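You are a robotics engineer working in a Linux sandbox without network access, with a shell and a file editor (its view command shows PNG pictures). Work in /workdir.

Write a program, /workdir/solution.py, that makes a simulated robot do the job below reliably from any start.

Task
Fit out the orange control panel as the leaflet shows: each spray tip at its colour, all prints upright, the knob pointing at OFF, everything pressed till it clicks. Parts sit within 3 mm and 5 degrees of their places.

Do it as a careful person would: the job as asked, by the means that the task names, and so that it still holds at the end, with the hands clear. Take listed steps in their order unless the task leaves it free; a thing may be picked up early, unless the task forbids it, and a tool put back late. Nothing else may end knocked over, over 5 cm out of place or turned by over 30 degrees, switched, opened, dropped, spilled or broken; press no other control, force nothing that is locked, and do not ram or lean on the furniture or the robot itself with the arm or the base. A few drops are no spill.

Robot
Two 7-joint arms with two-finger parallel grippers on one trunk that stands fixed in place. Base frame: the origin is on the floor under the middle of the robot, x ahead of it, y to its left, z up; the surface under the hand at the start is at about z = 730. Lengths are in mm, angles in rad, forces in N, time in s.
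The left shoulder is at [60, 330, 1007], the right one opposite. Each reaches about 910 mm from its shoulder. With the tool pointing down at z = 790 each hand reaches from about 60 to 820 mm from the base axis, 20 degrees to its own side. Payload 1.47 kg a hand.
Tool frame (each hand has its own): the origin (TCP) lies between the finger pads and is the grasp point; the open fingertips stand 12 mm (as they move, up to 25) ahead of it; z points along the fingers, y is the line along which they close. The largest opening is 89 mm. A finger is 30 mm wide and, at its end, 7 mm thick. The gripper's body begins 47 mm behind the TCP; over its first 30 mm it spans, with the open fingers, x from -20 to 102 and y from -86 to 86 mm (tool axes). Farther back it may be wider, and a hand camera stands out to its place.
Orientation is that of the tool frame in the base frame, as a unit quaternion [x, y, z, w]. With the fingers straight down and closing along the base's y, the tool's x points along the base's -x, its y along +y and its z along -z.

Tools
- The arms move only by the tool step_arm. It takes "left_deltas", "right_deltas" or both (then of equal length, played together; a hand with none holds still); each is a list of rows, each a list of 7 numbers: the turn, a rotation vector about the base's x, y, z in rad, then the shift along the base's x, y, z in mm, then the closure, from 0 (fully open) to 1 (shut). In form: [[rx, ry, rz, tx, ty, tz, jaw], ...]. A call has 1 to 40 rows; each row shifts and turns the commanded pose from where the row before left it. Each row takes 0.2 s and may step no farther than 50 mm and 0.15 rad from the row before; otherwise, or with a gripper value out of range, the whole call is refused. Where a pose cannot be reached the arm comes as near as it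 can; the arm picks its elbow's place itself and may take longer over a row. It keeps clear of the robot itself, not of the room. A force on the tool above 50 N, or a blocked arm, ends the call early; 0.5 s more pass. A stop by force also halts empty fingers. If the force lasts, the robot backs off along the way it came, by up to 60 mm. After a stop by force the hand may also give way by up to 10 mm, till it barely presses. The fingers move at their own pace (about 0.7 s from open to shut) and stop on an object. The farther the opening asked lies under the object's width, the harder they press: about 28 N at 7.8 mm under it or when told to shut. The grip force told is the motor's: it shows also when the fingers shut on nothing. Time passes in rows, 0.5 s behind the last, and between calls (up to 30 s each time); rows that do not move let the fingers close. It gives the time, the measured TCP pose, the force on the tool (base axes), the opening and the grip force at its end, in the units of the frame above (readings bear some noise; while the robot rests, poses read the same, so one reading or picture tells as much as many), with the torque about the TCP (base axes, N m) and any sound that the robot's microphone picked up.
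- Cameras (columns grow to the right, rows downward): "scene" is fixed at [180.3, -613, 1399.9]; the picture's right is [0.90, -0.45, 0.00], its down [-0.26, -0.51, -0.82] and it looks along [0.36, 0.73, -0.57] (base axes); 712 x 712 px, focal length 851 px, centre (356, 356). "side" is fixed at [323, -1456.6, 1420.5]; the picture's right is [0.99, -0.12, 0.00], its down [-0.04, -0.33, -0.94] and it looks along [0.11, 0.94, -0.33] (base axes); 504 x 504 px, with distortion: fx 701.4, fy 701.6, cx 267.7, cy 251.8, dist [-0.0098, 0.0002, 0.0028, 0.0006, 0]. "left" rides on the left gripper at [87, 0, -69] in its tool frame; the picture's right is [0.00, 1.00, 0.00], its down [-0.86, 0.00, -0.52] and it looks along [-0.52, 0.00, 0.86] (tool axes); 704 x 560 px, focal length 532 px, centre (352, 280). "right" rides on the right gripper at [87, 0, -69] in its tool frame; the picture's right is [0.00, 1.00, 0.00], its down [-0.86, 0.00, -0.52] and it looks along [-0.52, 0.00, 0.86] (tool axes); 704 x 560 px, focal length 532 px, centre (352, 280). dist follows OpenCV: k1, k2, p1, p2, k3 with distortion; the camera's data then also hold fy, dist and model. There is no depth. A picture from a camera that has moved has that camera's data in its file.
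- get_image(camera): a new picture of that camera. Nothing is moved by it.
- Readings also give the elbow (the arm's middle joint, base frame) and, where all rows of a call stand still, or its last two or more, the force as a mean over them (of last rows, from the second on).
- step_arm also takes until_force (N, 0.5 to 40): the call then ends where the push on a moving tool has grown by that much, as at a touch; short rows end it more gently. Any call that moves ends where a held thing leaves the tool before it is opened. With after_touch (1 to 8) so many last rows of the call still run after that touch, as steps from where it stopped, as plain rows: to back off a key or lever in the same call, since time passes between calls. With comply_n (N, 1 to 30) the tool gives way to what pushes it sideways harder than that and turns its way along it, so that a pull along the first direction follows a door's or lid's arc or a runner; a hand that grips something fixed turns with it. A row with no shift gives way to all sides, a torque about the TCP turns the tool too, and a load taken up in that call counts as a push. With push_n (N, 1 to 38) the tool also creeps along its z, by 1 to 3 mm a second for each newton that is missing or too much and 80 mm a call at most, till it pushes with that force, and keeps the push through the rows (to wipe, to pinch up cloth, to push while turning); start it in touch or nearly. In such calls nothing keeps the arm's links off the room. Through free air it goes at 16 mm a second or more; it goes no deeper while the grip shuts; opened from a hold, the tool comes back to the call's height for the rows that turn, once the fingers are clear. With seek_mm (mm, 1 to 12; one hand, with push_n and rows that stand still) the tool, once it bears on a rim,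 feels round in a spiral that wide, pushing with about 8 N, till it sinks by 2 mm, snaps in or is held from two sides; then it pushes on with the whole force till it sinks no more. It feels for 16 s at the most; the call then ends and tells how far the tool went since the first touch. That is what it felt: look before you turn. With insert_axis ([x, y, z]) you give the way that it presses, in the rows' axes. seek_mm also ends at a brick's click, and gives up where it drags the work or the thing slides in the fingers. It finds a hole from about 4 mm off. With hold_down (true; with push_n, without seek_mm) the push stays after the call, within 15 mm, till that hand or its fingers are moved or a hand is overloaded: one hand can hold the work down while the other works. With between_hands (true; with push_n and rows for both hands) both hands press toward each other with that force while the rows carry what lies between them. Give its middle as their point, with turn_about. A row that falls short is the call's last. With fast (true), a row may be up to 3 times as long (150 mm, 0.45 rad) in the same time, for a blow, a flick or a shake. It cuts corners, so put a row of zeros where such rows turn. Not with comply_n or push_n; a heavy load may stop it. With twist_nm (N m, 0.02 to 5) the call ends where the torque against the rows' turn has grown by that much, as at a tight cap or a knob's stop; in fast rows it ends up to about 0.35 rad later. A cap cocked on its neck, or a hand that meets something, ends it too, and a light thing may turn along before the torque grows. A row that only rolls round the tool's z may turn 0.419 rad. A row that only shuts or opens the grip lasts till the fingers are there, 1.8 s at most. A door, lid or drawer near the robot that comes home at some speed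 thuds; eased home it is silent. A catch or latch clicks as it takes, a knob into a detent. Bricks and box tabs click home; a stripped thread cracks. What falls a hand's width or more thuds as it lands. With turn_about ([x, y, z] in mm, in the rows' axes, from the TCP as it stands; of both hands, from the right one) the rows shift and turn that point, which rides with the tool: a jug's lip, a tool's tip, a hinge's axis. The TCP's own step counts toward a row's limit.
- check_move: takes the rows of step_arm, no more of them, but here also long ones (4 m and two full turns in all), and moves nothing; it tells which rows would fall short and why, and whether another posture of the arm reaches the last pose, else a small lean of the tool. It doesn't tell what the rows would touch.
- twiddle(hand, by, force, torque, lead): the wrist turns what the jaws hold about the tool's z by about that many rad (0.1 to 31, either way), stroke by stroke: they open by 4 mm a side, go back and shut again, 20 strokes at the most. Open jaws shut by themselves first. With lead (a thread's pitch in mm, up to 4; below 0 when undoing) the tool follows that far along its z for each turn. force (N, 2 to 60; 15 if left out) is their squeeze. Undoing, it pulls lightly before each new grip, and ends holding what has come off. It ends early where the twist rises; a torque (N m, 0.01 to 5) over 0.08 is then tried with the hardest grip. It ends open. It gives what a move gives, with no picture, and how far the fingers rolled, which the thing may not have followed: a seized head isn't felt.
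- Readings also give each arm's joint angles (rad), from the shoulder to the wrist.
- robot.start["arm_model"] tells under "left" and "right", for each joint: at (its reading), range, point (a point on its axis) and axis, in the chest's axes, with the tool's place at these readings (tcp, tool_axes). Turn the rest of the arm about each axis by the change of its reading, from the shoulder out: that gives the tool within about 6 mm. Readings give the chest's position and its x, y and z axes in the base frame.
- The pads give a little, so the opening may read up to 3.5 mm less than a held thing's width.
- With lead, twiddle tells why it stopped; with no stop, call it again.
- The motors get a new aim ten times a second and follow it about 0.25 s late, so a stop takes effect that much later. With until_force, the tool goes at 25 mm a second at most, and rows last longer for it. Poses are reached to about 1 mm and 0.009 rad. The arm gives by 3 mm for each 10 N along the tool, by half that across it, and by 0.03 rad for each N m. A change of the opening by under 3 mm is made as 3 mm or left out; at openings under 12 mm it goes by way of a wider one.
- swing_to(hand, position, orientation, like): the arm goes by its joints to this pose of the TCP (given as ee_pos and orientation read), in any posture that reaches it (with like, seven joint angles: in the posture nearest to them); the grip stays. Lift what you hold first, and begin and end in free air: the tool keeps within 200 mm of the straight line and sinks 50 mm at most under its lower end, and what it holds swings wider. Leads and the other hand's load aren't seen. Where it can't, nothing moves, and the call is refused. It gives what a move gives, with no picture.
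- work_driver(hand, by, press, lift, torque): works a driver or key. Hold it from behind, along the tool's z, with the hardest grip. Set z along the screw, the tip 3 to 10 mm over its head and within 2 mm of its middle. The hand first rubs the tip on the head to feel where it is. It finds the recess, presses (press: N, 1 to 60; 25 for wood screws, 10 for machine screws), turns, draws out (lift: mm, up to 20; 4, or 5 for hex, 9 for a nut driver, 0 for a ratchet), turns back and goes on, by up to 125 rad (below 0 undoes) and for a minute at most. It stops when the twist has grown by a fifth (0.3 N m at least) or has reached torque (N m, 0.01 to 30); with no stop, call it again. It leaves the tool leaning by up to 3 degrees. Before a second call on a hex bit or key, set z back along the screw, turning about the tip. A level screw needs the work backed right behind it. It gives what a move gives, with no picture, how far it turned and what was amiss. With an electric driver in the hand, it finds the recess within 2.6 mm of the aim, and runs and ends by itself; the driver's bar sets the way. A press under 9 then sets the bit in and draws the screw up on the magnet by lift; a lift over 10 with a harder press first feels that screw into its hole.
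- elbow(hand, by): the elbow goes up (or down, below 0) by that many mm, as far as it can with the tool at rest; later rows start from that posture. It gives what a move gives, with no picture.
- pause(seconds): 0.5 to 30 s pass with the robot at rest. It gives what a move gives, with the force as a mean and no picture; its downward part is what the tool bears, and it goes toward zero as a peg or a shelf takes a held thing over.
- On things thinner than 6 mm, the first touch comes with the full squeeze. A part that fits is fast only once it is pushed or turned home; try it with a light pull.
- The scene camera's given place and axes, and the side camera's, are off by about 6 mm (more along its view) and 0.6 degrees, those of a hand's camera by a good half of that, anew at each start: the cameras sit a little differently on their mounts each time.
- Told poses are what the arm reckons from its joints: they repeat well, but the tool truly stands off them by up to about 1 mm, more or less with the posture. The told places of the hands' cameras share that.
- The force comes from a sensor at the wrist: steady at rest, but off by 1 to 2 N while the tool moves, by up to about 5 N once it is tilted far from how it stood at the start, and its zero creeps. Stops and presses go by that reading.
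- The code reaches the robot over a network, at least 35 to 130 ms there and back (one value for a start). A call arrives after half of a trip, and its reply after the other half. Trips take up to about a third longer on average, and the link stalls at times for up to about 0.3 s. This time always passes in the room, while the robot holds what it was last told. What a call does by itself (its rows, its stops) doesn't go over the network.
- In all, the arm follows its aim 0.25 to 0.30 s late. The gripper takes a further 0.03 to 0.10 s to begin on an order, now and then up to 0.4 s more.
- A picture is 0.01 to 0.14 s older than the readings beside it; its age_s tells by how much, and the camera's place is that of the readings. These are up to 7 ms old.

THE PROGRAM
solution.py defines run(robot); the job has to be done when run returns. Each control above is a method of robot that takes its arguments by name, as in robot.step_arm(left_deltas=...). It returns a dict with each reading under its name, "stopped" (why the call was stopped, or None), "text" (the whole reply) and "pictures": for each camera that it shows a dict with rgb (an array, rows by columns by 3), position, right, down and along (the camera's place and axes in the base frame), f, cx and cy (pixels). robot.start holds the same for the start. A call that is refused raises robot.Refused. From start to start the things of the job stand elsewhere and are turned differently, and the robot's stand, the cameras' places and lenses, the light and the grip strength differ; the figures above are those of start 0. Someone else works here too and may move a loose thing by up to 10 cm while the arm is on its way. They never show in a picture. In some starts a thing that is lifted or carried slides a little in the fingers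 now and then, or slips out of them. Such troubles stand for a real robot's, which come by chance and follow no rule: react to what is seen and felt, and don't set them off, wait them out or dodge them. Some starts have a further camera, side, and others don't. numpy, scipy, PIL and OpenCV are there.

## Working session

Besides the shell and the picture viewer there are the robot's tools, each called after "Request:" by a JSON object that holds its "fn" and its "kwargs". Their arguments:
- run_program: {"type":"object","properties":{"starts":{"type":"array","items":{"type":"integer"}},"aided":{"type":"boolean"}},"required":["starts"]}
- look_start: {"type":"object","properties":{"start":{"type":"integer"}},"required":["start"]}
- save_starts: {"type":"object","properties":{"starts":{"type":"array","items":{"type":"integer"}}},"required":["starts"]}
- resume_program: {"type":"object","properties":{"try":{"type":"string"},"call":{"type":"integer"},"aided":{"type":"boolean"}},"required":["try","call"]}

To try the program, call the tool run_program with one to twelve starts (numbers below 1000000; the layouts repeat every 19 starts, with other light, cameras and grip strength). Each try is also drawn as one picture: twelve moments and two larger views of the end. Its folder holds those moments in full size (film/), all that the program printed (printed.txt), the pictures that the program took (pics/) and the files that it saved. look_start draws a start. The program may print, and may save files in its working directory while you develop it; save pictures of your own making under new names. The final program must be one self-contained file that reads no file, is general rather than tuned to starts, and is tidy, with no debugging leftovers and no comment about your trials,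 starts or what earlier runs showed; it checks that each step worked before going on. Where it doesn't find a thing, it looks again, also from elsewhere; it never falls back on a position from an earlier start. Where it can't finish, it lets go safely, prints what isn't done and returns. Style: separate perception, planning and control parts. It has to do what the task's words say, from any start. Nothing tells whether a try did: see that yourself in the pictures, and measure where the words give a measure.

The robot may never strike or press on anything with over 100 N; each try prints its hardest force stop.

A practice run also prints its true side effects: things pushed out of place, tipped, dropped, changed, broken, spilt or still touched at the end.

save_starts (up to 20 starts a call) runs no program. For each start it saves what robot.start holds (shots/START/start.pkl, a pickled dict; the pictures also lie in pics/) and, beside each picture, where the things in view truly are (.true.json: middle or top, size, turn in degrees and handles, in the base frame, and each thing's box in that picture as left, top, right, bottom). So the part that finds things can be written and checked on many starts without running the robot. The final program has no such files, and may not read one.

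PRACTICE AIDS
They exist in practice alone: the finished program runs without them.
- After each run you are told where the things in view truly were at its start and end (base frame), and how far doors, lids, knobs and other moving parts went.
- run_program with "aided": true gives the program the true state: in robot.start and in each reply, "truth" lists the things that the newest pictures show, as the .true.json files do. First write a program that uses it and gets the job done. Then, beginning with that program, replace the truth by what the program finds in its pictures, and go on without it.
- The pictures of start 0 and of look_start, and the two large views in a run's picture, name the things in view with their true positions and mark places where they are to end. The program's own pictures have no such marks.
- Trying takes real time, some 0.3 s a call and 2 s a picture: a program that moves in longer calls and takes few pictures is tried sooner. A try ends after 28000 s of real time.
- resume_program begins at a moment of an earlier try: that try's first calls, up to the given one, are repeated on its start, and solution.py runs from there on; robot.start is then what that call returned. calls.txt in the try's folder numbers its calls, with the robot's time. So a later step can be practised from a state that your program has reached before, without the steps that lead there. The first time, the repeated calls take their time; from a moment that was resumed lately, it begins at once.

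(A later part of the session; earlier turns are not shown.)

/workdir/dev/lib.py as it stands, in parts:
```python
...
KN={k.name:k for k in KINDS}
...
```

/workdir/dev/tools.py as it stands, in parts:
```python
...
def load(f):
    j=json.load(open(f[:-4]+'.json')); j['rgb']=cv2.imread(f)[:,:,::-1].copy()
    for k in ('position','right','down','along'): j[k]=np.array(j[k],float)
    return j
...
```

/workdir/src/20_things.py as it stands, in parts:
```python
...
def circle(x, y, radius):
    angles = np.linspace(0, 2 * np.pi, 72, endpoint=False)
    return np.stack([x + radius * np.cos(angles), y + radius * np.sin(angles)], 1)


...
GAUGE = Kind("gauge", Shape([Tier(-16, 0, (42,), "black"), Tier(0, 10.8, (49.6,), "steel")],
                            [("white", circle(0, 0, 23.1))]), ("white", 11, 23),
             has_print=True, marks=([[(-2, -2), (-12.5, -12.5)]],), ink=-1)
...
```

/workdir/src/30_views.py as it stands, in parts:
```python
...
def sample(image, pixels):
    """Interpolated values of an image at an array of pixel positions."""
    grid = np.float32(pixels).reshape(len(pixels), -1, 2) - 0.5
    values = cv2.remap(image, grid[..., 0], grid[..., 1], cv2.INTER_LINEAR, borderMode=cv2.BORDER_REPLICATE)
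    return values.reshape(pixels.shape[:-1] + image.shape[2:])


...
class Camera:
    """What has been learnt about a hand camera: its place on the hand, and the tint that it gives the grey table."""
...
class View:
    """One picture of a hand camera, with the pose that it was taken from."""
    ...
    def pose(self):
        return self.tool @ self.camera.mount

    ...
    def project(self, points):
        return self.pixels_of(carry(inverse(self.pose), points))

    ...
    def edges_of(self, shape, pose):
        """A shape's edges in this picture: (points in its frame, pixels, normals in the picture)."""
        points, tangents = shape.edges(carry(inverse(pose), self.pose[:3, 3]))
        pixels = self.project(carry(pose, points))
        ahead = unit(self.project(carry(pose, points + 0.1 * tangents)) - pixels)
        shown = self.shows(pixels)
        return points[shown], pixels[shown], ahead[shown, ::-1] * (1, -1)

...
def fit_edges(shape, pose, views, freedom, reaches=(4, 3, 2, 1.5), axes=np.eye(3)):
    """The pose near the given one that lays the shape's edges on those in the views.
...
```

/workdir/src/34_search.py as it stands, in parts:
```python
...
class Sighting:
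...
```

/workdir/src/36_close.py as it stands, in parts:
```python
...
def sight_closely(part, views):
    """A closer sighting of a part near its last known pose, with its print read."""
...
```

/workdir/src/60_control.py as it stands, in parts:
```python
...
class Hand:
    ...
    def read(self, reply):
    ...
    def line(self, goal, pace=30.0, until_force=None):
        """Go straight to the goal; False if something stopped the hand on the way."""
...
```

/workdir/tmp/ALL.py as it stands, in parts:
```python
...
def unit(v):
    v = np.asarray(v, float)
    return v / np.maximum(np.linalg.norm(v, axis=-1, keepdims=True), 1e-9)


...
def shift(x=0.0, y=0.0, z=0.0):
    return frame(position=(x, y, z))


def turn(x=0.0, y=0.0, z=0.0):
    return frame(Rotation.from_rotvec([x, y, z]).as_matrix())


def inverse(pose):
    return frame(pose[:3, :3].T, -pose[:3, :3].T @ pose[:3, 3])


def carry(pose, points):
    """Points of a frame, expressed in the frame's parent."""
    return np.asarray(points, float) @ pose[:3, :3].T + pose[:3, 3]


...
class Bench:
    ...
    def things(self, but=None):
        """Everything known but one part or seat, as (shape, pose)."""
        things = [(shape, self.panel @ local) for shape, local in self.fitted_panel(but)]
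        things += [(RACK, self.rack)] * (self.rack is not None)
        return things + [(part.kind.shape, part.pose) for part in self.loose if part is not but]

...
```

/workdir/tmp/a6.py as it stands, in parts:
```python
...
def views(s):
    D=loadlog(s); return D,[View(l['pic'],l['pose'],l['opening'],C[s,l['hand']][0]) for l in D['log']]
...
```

```bash
cd /workdir && grep -v '^[0-9]*    ' runs/015_start0/notes.txt | cut -c1-330; grep  '^[0-9]*    ' runs/015_start0/notes.txt | awk '{printf "%s:%s ", $2, $5} /snap/{print ""}' | cut -c1-300
```

```text
63 == grommet [398.4 -16.2 737.1] [('left', 0, (1.3))]
68 seen 0.57 [-0.6 -0.4 -0.1|0.1 -0.3 -1.5]
71 seen 0.30 [0.0 -0.1 -0.2|0.1 0.0 -0.7]
80 grip 19.10 26 12.20 [-0.4 -0.1 -0.1] [0.1 -0.3 0.3|-0.0 0.0 0.1]
84 in hand 0.47 [-0.7 -0.4 0.0|-0.0 -0.7 -0.1] 19.10
84 panel 0.82 [-0.2 0.7 -0.2|-0.0 -0.0 -0.1]
87 in hand 0.52 [-0.2 -0.0 0.2|0.0 -0.2 -0.0] 19.10
87 panel 0.72 [-0.2 -0.1 -0.0|-0.0 0.0 0.0]
90 in hand 0.48 [-0.1 0.1 0.0|-0.0 -0.2 -0.0] 25.50
90 panel 0.66 [-0.1 0.1 0.1|0.0 -0.0 -0.0]
99 hover [0.1 0.1 8.6|0.1 -0.2 0.1]
100 touch [0.2 -0.3 4.1|0.1 -0.1 0.1] [-0.8 -0.2 -0.1] True
101 push [0.7 -0.0 4.1|0.0 -0.6 0.1] [-0.5 -0.2 -0.3] []
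107 top [0.2 -0.4 1.8|0.2 0.2 -0.0] [-0.4 -0.2 0.2] []
119 HEARD snap
120 == grommet [401.8 286.1 737.2] [('left', 0, (1.4))]
124 seen 0.57 [-0.0 -0.1 -0.1|-0.1 -0.1 -1.2]
127 seen 0.62 [-0.2 0.0 -0.2|0.0 0.0 -0.1]
132 grip 19.60 26 10.00 [-0.4 -0.2 -0.1] [-0.2 0.0 -0.2|0.1 0.0 0.5]
136 in hand 0.43 [-0.3 -0.1 0.0|-0.0 -0.2 -0.0] 19.60
136 panel 0.80 [2.5 0.2 -0.1|-0.0 -0.0 -0.4]
139 in hand 0.45 [0.0 0.0 0.1|-0.0 -0.1 0.0] 19.60
139 panel 0.63 [-0.3 0.0 0.0|-0.0 0.0 0.0]
142 in hand 0.47 [-0.2 -0.2 0.1|-0.0 -0.1 0.0] 26.00
142 panel 0.56 [-0.1 0.3 0.2|-0.0 -0.1 -0.1]
151 hover [-0.0 0.1 8.8|0.2 0.1 -0.1]
152 touch [0.1 -0.2 1.7|0.2 0.1 -0.1] [-0.6 0.0 1.8] False
153 push [0.1 -0.2 1.7|0.2 0.2 -0.1] [-0.7 0.2 0.8] ['snap']
159 top [0.3 -0.3 1.6|-0.0 0.1 -0.0] [-0.5 -0.2 0.1] []
173 HEARD snap
174 == grommet [329.5 311.7 737.1] [('left', 12, (1.5))]
178 seen 0.63 [-0.3 0.3 -0.1|0.0 -0.2 0.6]
181 seen 0.52 [-0.0 -0.5 -0.2|0.0 -0.0 -0.1]
192 grip 19.60 26 11.00 [-0.7 -0.1 -0.4] [0.2 0.9 0.2|-0.1 0.1 -0.0]
196 in hand 0.40 [-0.0 -0.1 0.1|-0.0 -0.6 0.0] 19.60
196 panel 0.78 [1.7 -0.6 -0.0|0.0 0.0 -0.3]
199 in hand 0.44 [-0.1 0.0 0.1|-0.0 0.1 0.1] 19.60
199 panel 0.70 [0.2 -0.0 0.2|-0.0 0.1 -0.0]
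202 in hand 0.45 [-0.2 -0.0 0.1|-0.0 -0.1 0.1] 19.60
202 panel 0.69 [0.1 -0.1 0.2|-0.0 0.1 0.0]
211 hover [0.5 0.1 8.5|0.1 0.0 0.0]
212 touch [0.9 -0.3 1.3|0.1 -0.1 -0.0] [-1.0 0.1 1.5] False
213 push [1.1 -0.3 1.2|-0.1 -0.2 -0.0] [-2.3 0.5 7.2] ['snap']
219 top [0.1 -0.2 1.3|-0.0 -0.1 -0.0] [-0.5 0.0 0.1] []
233 HEARD snap
234 == grommet [401.6 150.6 737.2] [('left', 0, (1.3))]
238 seen 0.64 [-0.6 0.2 -0.1|-0.0 0.1 -2.2]
241 seen 0.57 [0.1 -0.2 -0.3|0.1 -0.0 -2.2]
249 grip 19.60 26 11.30 [-0.4 -0.2 0.2] [0.4 -0.4 0.1|0.1 0.1 0.0]
253 in hand 0.36 [0.2 -0.2 0.1|-0.0 0.1 0.0] 19.60
253 panel 0.74 [2.9 -0.8 -0.2|0.1 -0.1 -0.0]
256 in hand 0.42 [-0.1 -0.1 0.1|-0.0 0.0 0.0] 19.60
256 panel 0.71 [-0.3 0.2 0.3|-0.0 -0.0 -0.0]
259 in hand 0.51 [-0.3 -0.0 0.1|-0.0 -0.5 -0.0] 25.50
259 panel 0.68 [0.2 0.2 0.1|-0.0 -0.0 0.0]
268 hover [-0.4 -0.6 8.4|-0.1 -0.1 0.1]
269 touch [-0.3 -0.3 4.0|0.1 -0.1 0.1] [-0.6 0.1 -0.1] True
270 push [0.1 -0.3 0.3|-0.0 -0.0 0.1] [-2.6 1.0 4.5] ['snap']
278 top [0.3 -0.2 1.0|0.0 0.0 0.0] [-0.6 -0.1 0.2] []
293 HEARD snap
294 == grommet [723.4 89.2 736.9] [('left', 12, (1.6))]
298 seen 0.39 [4.3 3.1 -0.0|-0.1 0.0 -2.0]
301 seen 0.37 [-5.4 -3.0 -0.8|0.3 0.6 -2.9]
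310 grip 19.60 26 10.70 [-0.6 -0.4 0.2] [-0.3 -0.2 0.1|-0.0 -0.2 0.2]
314 in hand 0.61 [-0.9 -0.2 0.2|-0.0 -1.2 -0.1] 19.60
314 panel 0.84 [2.5 -1.6 -0.4|0.0 -0.0 0.1]
317 in hand 0.65 [-0.2 -0.0 0.2|0.0 -0.4 -0.2] 19.60
317 panel 0.75 [-0.2 -0.4 0.2|0.0 -0.0 0.1]
320 in hand 0.66 [0.1 0.0 -0.1|-0.0 0.4 -0.0] 25.50
320 panel 0.69 [-0.1 0.4 -0.2|0.1 0.0 -0.1]
326 hover [0.0 0.1 8.7|0.2 0.2 0.1]
327 touch [0.6 0.5 2.9|0.3 0.1 0.2] [-0.5 0.4 -0.1] True
328 push [0.6 -0.4 1.4|0.3 0.1 0.2] [-2.7 1.7 6.0] ['snap']
335 top [0.3 -0.5 1.6|0.1 -0.0 -0.1] [-0.2 -0.2 0.5] []
350 HEARD snap
351 == meter [472.2 12.8 746.3] [('left', 0, (1.2))]
355 seen 0.52 [-0.7 0.3 -0.0|-0.2 -0.3 -0.3]
358 seen 0.59 [-0.1 -0.1 -0.3|-0.3 0.1 -0.1]
365 grip 26.00 25.80 27.30 [-0.5 0.0 -0.3] [-0.4 0.1 0.7|-0.2 0.2 0.3]
369 in hand 0.77 [-0.5 -0.3 -0.5|0.1 -0.3 0.0] 26.00
369 panel 0.76 [0.4 -0.8 -0.1|-0.0 0.0 -0.2]
372 in hand 0.72 [0.1 -0.0 0.1|0.0 0.6 0.1] 26.00
372 panel 0.67 [0.1 0.1 0.1|-0.0 -0.0 -0.0]
375 in hand 0.67 [0.2 -0.0 -0.1|0.1 0.4 -0.2] 26.00
375 panel 0.62 [0.3 0.1 0.0|-0.0 -0.0 0.0]
384 hover [-0.9 0.0 17.1|0.0 -0.1 0.0]
385 touch [0.0 -0.7 2.1|0.2 -0.1 0.0] [-0.5 -0.1 0.5] True
386 push [0.1 -0.6 2.1|0.2 -0.1 0.0] [-0.5 0.2 0.9] ['snap']
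397 top [0.6 0.1 1.5|0.1 0.1 -0.0] [-0.7 0.0 0.1] []
408 HEARD snap
409 == gauge [473.6 121.9 744.8] [('left', 0, (1.2))]
413 seen 0.81 [0.1 1.0 0.2|-2.0 3.2 88.3]
414 == gauge [473.8 122.9 745.0] [('left', 0, (1.2))]
418 seen 0.69 [-0.1 -0.6 0.1|-0.6 -0.7 -3.5]
421 seen 0.64 [0.3 -0.0 -0.0|0.3 -0.6 -1.2]
431 grip 49.20 49.60 25.80 [-0.5 -0.1 0.3] [0.3 0.1 -0.6|-0.1 0.3 -0.3]
435 in hand 0.54 [-1.2 0.3 0.3|-0.3 -0.7 3.5] 49.20
435 panel 0.68 [2.0 -0.5 0.1|-0.0 0.0 0.0]
438 in hand 0.50 [0.0 0.0 -0.1|-0.2 0.2 0.2] 49.20
438 panel 0.53 [0.3 0.3 -0.0|-0.0 0.0 0.0]
441 in hand 0.51 [0.1 0.0 -0.0|-0.1 -0.1 -0.2] 49.20
441 panel 0.51 [-0.1 -0.2 0.1|0.0 -0.0 0.0]
450 hover [-0.1 -0.2 17.8|-0.2 0.3 0.1]
451 touch [-0.7 -0.2 12.1|-0.2 0.3 0.1] [-0.7 0.0 -0.9] True
452 push [0.8 -0.2 2.1|-0.3 0.0 -0.1] [-2.2 0.8 4.9] ['snap']
459 top [0.4 0.3 1.5|-0.1 0.1 -0.0] [-0.4 0.1 -0.2] []
470 HEARD snap
471 == rocker [492.9 299.2 746.3] [('left', 12, (1.4))]
475 seen 0.48 [-0.1 -0.4 -0.0|0.1 0.3 1.1]
478 seen 0.48 [0.1 -0.2 -0.3|-0.7 0.0 -0.4]
488 grip 32.00 31.80 27.40 [-0.7 0.2 -0.2] [0.2 0.3 -0.3|-0.0 0.3 0.3]
492 in hand 0.68 [-1.1 0.0 0.5|-0.0 0.7 0.0] 32.00
492 panel 0.72 [2.2 -0.5 0.0|0.0 0.0 -0.6]
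495 in hand 0.72 [-0.2 -0.0 0.2|-0.0 0.1 0.1] 32.00
495 panel 0.72 [-0.0 -0.1 -0.2|0.0 0.0 0.1]
498 in hand 0.70 [-0.0 0.0 0.0|-0.0 -0.0 -0.0] 32.00
498 panel 0.72 [0.1 0.1 0.0|-0.0 0.0 -0.1]
507 hover [-0.0 -0.3 17.4|0.1 0.2 0.1]
508 touch [0.4 0.1 13.4|0.1 0.2 0.1] [-0.5 0.5 -0.2] True
509 push [0.9 -0.1 12.9|-0.1 -0.1 0.0] [-0.4 0.1 -0.2] ['snap']
520 top [0.2 0.2 1.8|-0.1 -0.3 -0.0] [-0.3 0.1 0.7] []
528 HEARD snap
528 STOPPED stopped in row 2 (left hand): the held thing left the tool; the commanded pose is now the measured one
529 == indicator [537.9 411.5 741.1] [('left', -35, (2.2)), ('left', 0, (1.3))]
534 seen 0.48 [-0.2 0.6 0.0|-0.1 0.0 -0.6]
537 seen 0.38 [0.2 0.1 0.0|0.1 0.0 0.2]
546 grip 22.10 22 24.90 [-0.5 -0.3 -0.3] [-0.7 -0.3 -0.1|0.1 0.1 -0.1]
551 in hand 0.44 [-0.1 -0.3 0.3|0.0 1.9 -0.0] 22.10
553 down [-0.3 0.9 -1.7|-0.2 0.4 -0.2] stopped in row 8 (left hand): the force on the tool changed by as much as was asked; the commanded pose now lies on the row's line, as far along as the tool got
555 == indicator [334.1 54.9 744.0] [('left', 0, (1.3))]
560 seen 0.80 [1.4 0.9 -0.0|0.0 0.0 1.0]
563 seen 0.68 [-0.2 0.5 -0.1|0.1 0.0 0.4]
571 grip 22.10 22 25.50 [-0.4 -0.1 -0.3] [-0.4 -0.0 -0.0|-0.0 -0.0 0.1]
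575 in hand 0.40 [0.4 -0.4 -0.1|-0.1 -0.1 -0.0] 22.10
575 panel 0.74 [0.3 -0.3 -0.2|0.0 0.0 0.2]
578 in hand 0.41 [-0.1 -0.0 -0.1|-0.0 -0.8 -0.0] 22.10
578 panel 0.72 [0.2 -0.2 0.2|-0.0 -0.1 -0.1]
581 in hand 0.46 [0.4 0.1 0.0|0.0 1.3 -0.0] 22.10
581 panel 0.63 [0.0 0.0 0.3|-0.0 -0.0 -0.0]
590 hover [-0.5 -0.6 15.3|0.4 0.1 0.1]
591 touch [0.2 0.4 12.1|0.4 0.1 0.1] [-0.6 0.2 0.2] True
592 STOPPED stopped in row 2 (left hand): it sank and bears again, or is held from two sides; the commanded pose is now the measured one
592 seek [2.1 -1.3 3.5|0.2 -0.5 0.1] [-2.1 1.2 5.8] time: 847.5
left_ee_pos: [602.0, 93.5, 791.3]
left_orientation: [0.8, 0.6, 0.002, 0.004]
left_wrist_force: [-0.8, -0.2, 0.7]
left_mean force: [-2.13, 1.23, 5.84]
left_torque: [0.04, -0.08, 0.01]
left_opening: 22.1
left_gripper_force: 25.5
left_joint angles: [0.426, 0.613, -0.017, 1.717, 0.014, 0.805, 1.689]
left_elbow: [253.0, 243.2, 1217.0]
right_ee_pos: [340.1, -399.8, 1049.8]
right_orientation:
603 top [0.8 0.3 4.7|0.0 0.0 0.1] [-1.0 -0.1 0.3] []
611 HEARD snap
612 == knob [485.6 201.3 730.1] [('left', 0, (1.1))]
616 seen 0.26 [0.1 -0.2 0.0|0.0 -0.1 2.4]
619 seen 0.16 [0.1 0.4 -0.1|0.0 -0.0 1.3]
619 Traceback (most recent call last):
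  File "solution.py", line 1779, in run
  File "solution.py", line 1751, in run
  File "solution.py", line 1741, in do
  File "solution.py", line 1745, in work
  File "solution.py", line 1728, in fit
  File "solution.py", line 1629, in take
<run_path>.Setback: the knob isn't where it was

1.80:1.8] 1.80:3.8] 1.80:5.3] 1.70:7.7] 1.70:9.4] 1.70:11.0] 1.60:12.6] 1.60:14.5] 1.60:15.1] 1.50:17.8] 1.50:19.5] 0.50:19.5] 
1.60:1.8] 1.60:3.0] 1.60:5.7] 1.50:7.4] 1.50:9.0] 1.50:10.7] 1.50:12.1] 1.40:12.7] 1.40:15.8] 1.40:17.3] 1.20:17.5] 1.20:18.4] 1.10:20.1] 0.50:22.8] 
1.20:1.8] 1.20:3.0] 1.20:4.9] 1.10:7.4] 1.10:8.9] 1.10:10.4] 1.10:11.8] 1.10:11.8] 1.10:15.2] 1.10:16.8] 0.80:17.7] 0.80:18.9] 0.80:20.4] -0.10:21.1] 
0.90:1.9] 0.90:3.7] 0.80:6.6] 0.90:7.2] 0.90:8.5] 0.90:10.1] 0.90:11.5] 0.80:12.2] 0.70:14.9] 0.70:16.3] 0.70:16.7] 0.60:18.1] 0.60:19.5] 0.50:20.9] 0.00:21.3] 
1.50:1.8] 1.50:3.5] 1.50:5.3] 1.40:6.8] 1.40:8.1] 1.40:9.5] 1.60:11.1] 1.60:12.1] 1.30:13.1] 1.30:14.6] 1.30:15.9] 1.30:17.5] 1.20:18.7] 1.20:20.2] 0.20:21.7] 
1.50:2.0] 1.50:3.2] 1.40:6.7] 1.40:8.5] 1.30:10.3] 1.30:11.9] 1.30:13.7] 1.20:14.2] 1.10:16.3] 1.00:19.6] 0.10:20.2] 
1.50:1.8] 1.40:4.0] 1.40:5.6] 1.40:8.5] 1.30:10.2] 1.30:12.1] 1.30:13.8] 1.00:15.3] 0.90:18.1] 0.90:19.7] -0.00:20.4] 
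1.70:2.2] 1.60:3.8] 1.50:4.8] 1.40:6.9] 1.20:9.4] 1.80:8.5] 1.30:13.3] 0.10:0.9] 
4.70:1.9] 4.60:3.9] 4.50:5.4] 4.50:8.0] 4.40:9.4] 4.50:11.0] 4.00:12.0] 3.40:13.1] 
_run(_Counting(robot)): : : : : : : : =: Setback(f"the:where 
```

```bash
cd /workdir && cat >> dev/lib.py <<'E'
def runviews(run):
    d=glob.glob(f'/workdir/runs/{run}*')[0]; out={}
    files={int(os.path.basename(f).split('_')[0]):f for f in glob.glob(d+'/pics/*.png') if not os.path.basename(f).startswith('000')}
    f=open(d+'/views.pkl','rb'); recs=[]
    while True:
        try: recs.append(pickle.load(f))
        except EOFError: break
    for (c,h,tool,op,mount,tint),k in zip(recs,sorted(files)):
        out[c]=(files[k],tool,op,Camera(mount,tint))
    def get(c):
        f,tool,op,cam=out[c]; j=json.load(open(f[:-4]+'.json')); j['rgb']=cv2.imread(f)[:,:,::-1].copy()
        return View(j,tool,op,cam)
    get.calls=sorted(out); get.dir=d
    return get
def state(run,c):
    d=glob.glob(f'/workdir/runs/{run}*')[0]
    cs=sorted(int(os.path.basename(f)[5:-4]) for f in glob.glob(d+'/state*.pkl')); return pickle.load(open(d+'/state%d.pkl'%max(x for x in cs if x<=c),'rb'))
def crop(v,things=(),centre=None,r=110,out=440,gamma=.6,label=''):
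    c=v.project(np.asarray(centre if centre is not None else things[0][1][:3,3],float)); k=out/(2*r)
    M=np.array([[k,0,out/2-k*(c[0]-.5)-.5],[0,k,out/2-k*(c[1]-.5)-.5]])
    im=cv2.warpAffine((255*(v.rgb/255).clip(0,1)**gamma).astype(np.uint8)[...,::-1].copy(),M,(out,out),flags=cv2.INTER_CUBIC)
    for sh,p in things:
        for u in v.edges_of(sh,p)[1]: cv2.circle(im,tuple(np.int32((u-c)*k+out/2)),0,(0,255,0),-1)
    cv2.putText(im,str(label),(5,18),0,.55,(255,255,0),1)
    return im
def sheet(tiles,n=4,f='/workdir/tmp/m1.jpg'):
    tiles=list(tiles)
    while len(tiles)%n: tiles.append(0*tiles[0])
    cv2.imwrite(f,np.vstack([np.hstack(tiles[i:i+n]) for i in range(0,len(tiles),n)]),[1,90])
E
cat > tmp/d1.py <<'E'
exec(open('dev/lib.py').read())
G=runviews('015'); T=[]
def part(c,n): 
    return [Sighting(KN[a],p,s) for a,p,s in state('015',c)['loose'] if a==n][0]
for c,n in ((418,'gauge'),(421,'gauge'),(616,'knob'),(619,'knob'),(537,'indicator'),(563,'indicator')):
    v=G(c); s=sight_closely(part(c,n),[v]); T.append(crop(v,[(s.kind.shape,s.pose)],r=110 if n=='gauge' else 70,label=f'{c} {s.score:.2f}'))
v=G(435); T.append(crop(v,centre=carry(v.tool,(0,0,14)),r=130))
v=G(578); T.append(crop(v,centre=carry(v.tool,(0,0,24)),r=100))
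sheet(T)
E
python3 tmp/d1.py
```

```text
(no output)
```

View /workdir/tmp/m1.jpg

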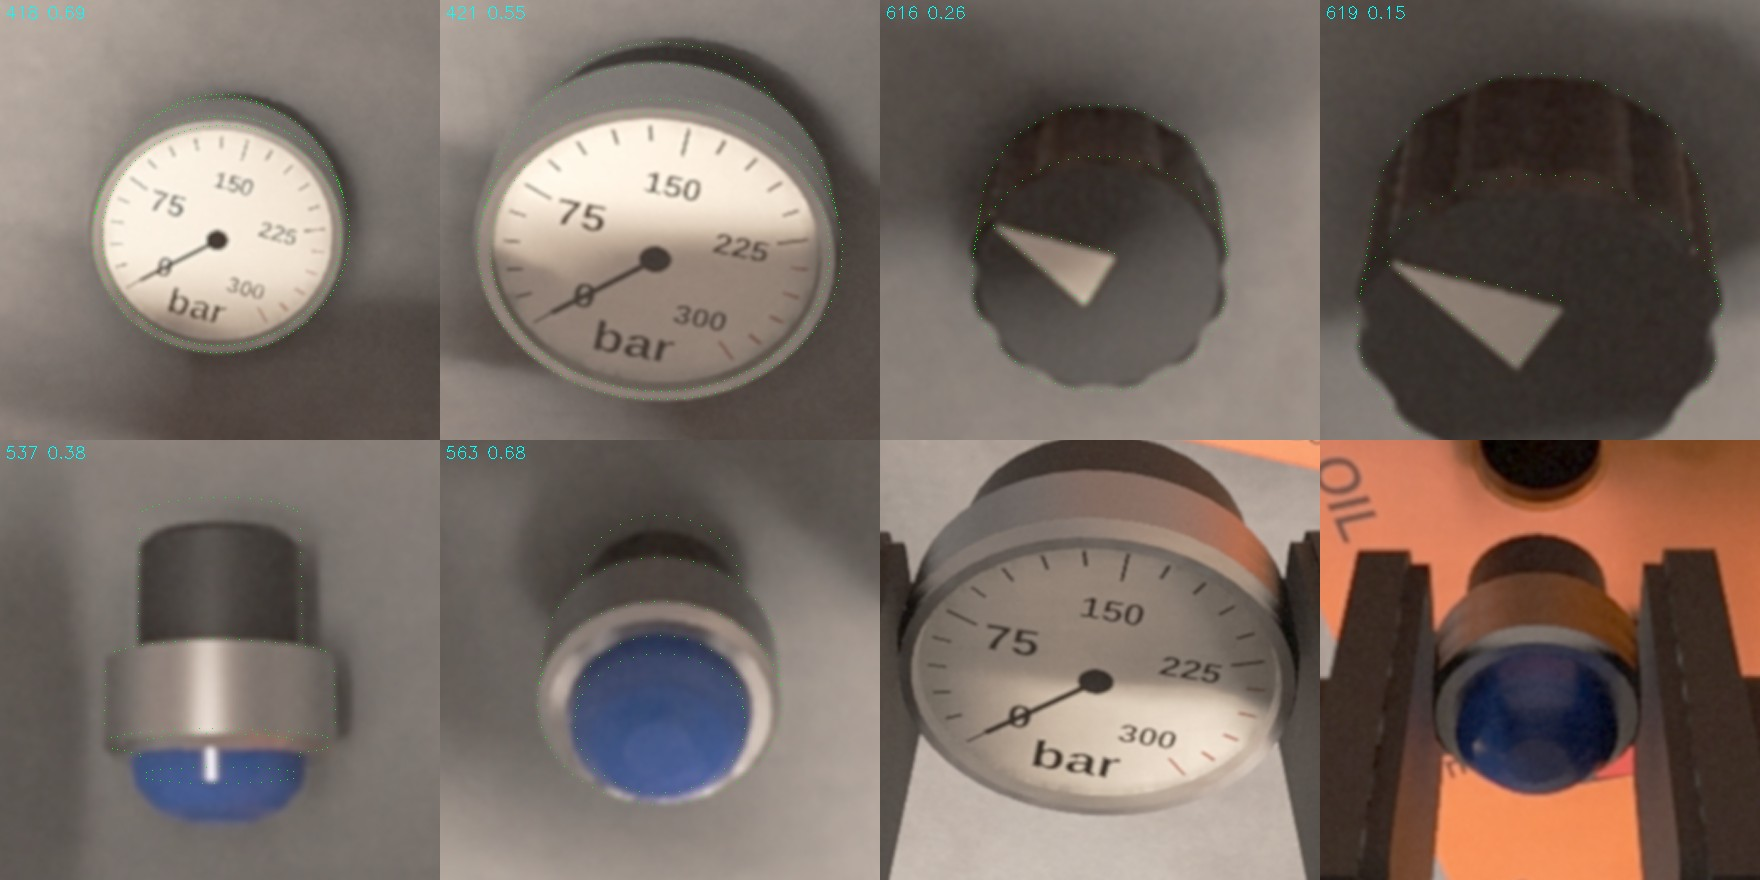

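```bash
cd /workdir && cat > tmp/d2.py <<'E'
exec(open('dev/lib.py').read())
G=runviews('015'); T=[]
def part(c,n): 
    return [Sighting(KN[a],p,s) for a,p,s in state('015',c)['loose'] if a==n][0]
def ortho(v,P,r,sc,ax=(0,1)):
    xs,ys=np.meshgrid(np.arange(-r,r,1/sc)+.5/sc,np.arange(r,-r,-1/sc)-.5/sc)
    pts=np.zeros(xs.shape+(3,)); pts[...,ax[0]]=xs; pts[...,ax[1]]=ys
    im=sample(v.rgb,v.project(carry(P,pts))); im=(255*(im/im.max())**.7).astype(np.uint8)[...,::-1].copy()
    ov=im.copy()
    for m in range(-25,26,5):
        u=int(round((m+r)*sc)); cv2.line(ov,(u,0),(u,999),(0,255,0)); cv2.line(ov,(0,u),(999,u),(0,255,0))
    return cv2.addWeighted(im,.75,ov,.25,0)
for c in (418,421):
    v=G(c); p=part(c,'gauge').pose; p=fit_edges(GAUGE.shape,shift(*p[:2,3],746)@turn(z=np.radians(89)),[v],(3,3,.01,1e-4,1e-4,1e-4),(6,4,3,2,1.5)).pose; print(p[:3,3], unit(v.pose[:3,3]-p[:3,3]))
    T.append(ortho(v,p@shift(z=10.8),27,10))
v=G(537); p=sight_closely(part(537,'indicator'),[v]).pose; print(unit(carry(inverse(p),v.pose[:3,3])))
T.append(ortho(v,p,27,10,(1,2)))
sheet(T,3)
E
python3 tmp/d2.py
```

```text
[473.78 122.91 746.  ] [-0.38 -0.08  0.92]
[473.76 122.74 746.  ] [-0.54 -0.08  0.84]
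[-0.99  0.    0.16]
```

View /workdir/tmp/m1.jpg

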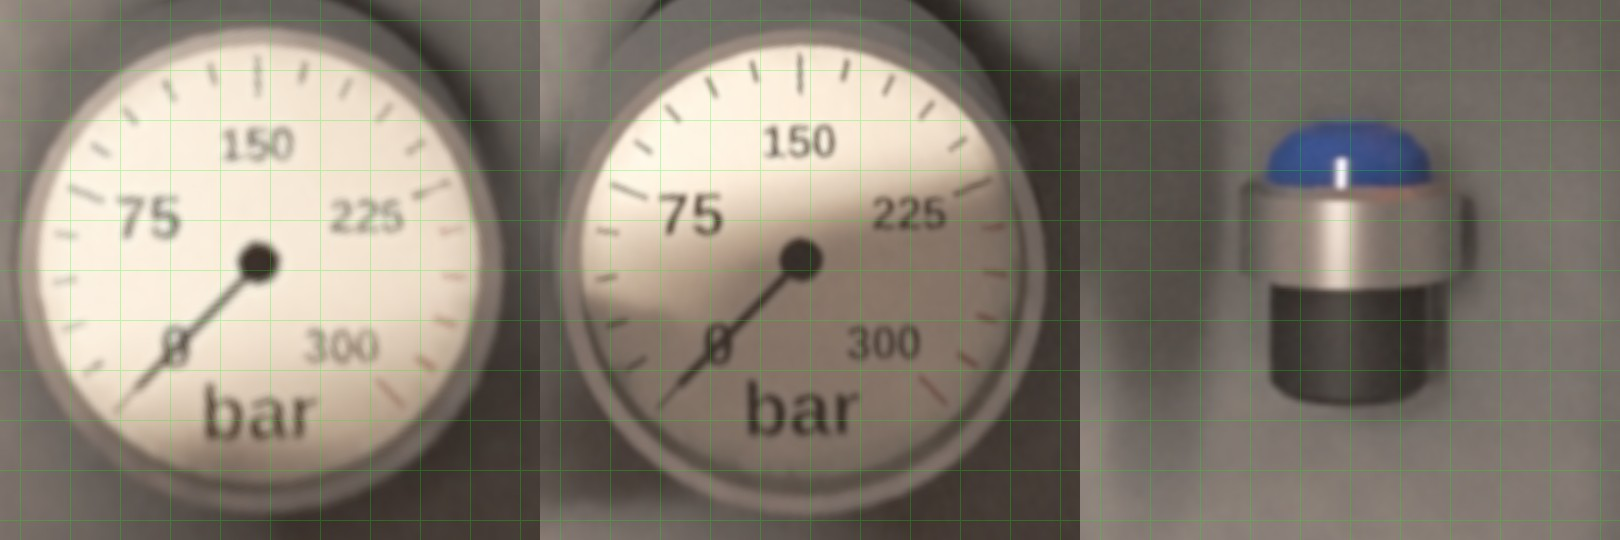

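```bash
cd /workdir && grep -E '^(10[7-9]|11[0-9]|33[5-9]|34[0-9]|350|39[7-9]|40[0-8]) ' runs/015_start0/notes.txt | cut -c1-80 | paste - - -; python3 -c "
import pickle
s=pickle.load(open('shots/0/start.pkl','rb')); print(s['arm_model']['left'])"
```

```text
107 top [0.2 -0.4 1.8|0.2 0.2 -0.0] [-0.4 -0.2 0.2] []	108    1.80 [-0.1 -0.6 1.8] []	109    1.80 [-1.2 -0.3 3.8] []
110    1.80 [-1.6 0.1 5.3] []	111    1.70 [-1.7 -0.3 7.7] []	112    1.70 [-2.9 -0.1 9.4] []
113    1.70 [-3.7 0.0 11.0] []	114    1.60 [-4.6 0.2 12.6] []	115    1.60 [-5.5 0.4 14.5] []
116    1.60 [-4.5 0.4 15.1] []	117    1.50 [-5.5 1.1 17.8] []	118    1.50 [-6.8 0.5 19.5] []
119 HEARD snap	119    0.50 [-6.3 1.4 19.5] ['snap']	335 top [0.3 -0.5 1.6|0.1 -0.0 -0.1] [-0.2 -0.2 0.5] []
336    1.50 [-0.3 0.0 1.8] []	337    1.50 [-1.1 0.4 3.5] []	338    1.50 [-0.4 0.1 5.3] []
339    1.40 [-1.2 0.5 6.8] []	340    1.40 [-2.1 1.0 8.1] []	341    1.40 [-3.0 1.5 9.5] []
342    1.60 [-3.8 2.0 11.1] []	343    1.60 [-4.4 2.2 12.1] []	344    1.30 [-1.5 0.7 13.1] []
345    1.30 [-2.2 1.1 14.6] []	346    1.30 [-3.0 1.5 15.9] []	347    1.30 [-3.7 2.1 17.5] []
348    1.20 [-4.7 2.5 18.7] []	349    1.20 [-5.5 3.0 20.2] []	350 HEARD snap
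350    0.20 [-6.4 3.6 21.7] ['snap']	397 top [0.6 0.1 1.5|0.1 0.1 -0.0] [-0.7 0.0 0.1] []	398    1.50 [-0.4 0.0 2.0] []
399    1.50 [0.4 -0.2 3.2] []	400    1.40 [-1.2 0.3 6.7] []	401    1.40 [-2.1 0.7 8.5] []
402    1.30 [-3.3 0.9 10.3] []	403    1.30 [-4.1 1.3 11.9] []	404    1.30 [-5.1 1.7 13.7] []
405    1.20 [-3.1 1.0 14.2] []	406    1.10 [-4.8 1.4 16.3] []	407    1.00 [-6.5 2.0 19.6] []
408 HEARD snap	408    0.10 [-7.0 2.4 20.2] ['snap']	
{'at': [-1.07774, -0.26965, 0.86621, 2.14553, 0.22061, 1.18316, 2.82726], 'range': [[-3.05433, 3.05433], [-2.02458, 2.05949], [-3.05433, 3.05433], [-0.05236, 3.15905], [-3.05433, 3.05433], [-1.65806, 3.10669], [-3.05433, 3.05433]], 'point': [[60.0, 330.0, 0.0], [60.0, 330.0, 0.0], [23.1, 261.2, 282.4], [73.8, 271.2, 291.5], [407.7, 362.0, 231.6], [407.7, 362.0, 231.6], [479.8, 385.6, 134.5]], 'axis': [[0.0, 0.0, -1.0], [-0.8809, 0.4733, 0.0], [0.1261, 0.2347, -0.9639], [-0.2231, 0.9534, 0.203], [-0.8799, -0.2866, 0.3791], [-0.3095, 0.9509, 0.0006], [0.0013, -0.0002, 1.0]], 'slides': [False, False, False, False, False, False, False], 'tcp': [479.6, 385.6, -15.3], 'tool_axes': [[-1.0, -0.0003, 0.0013], [-0.0003, 1.0, 0.0002], [-0.0013, 0.0002, -1.0]]}
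```

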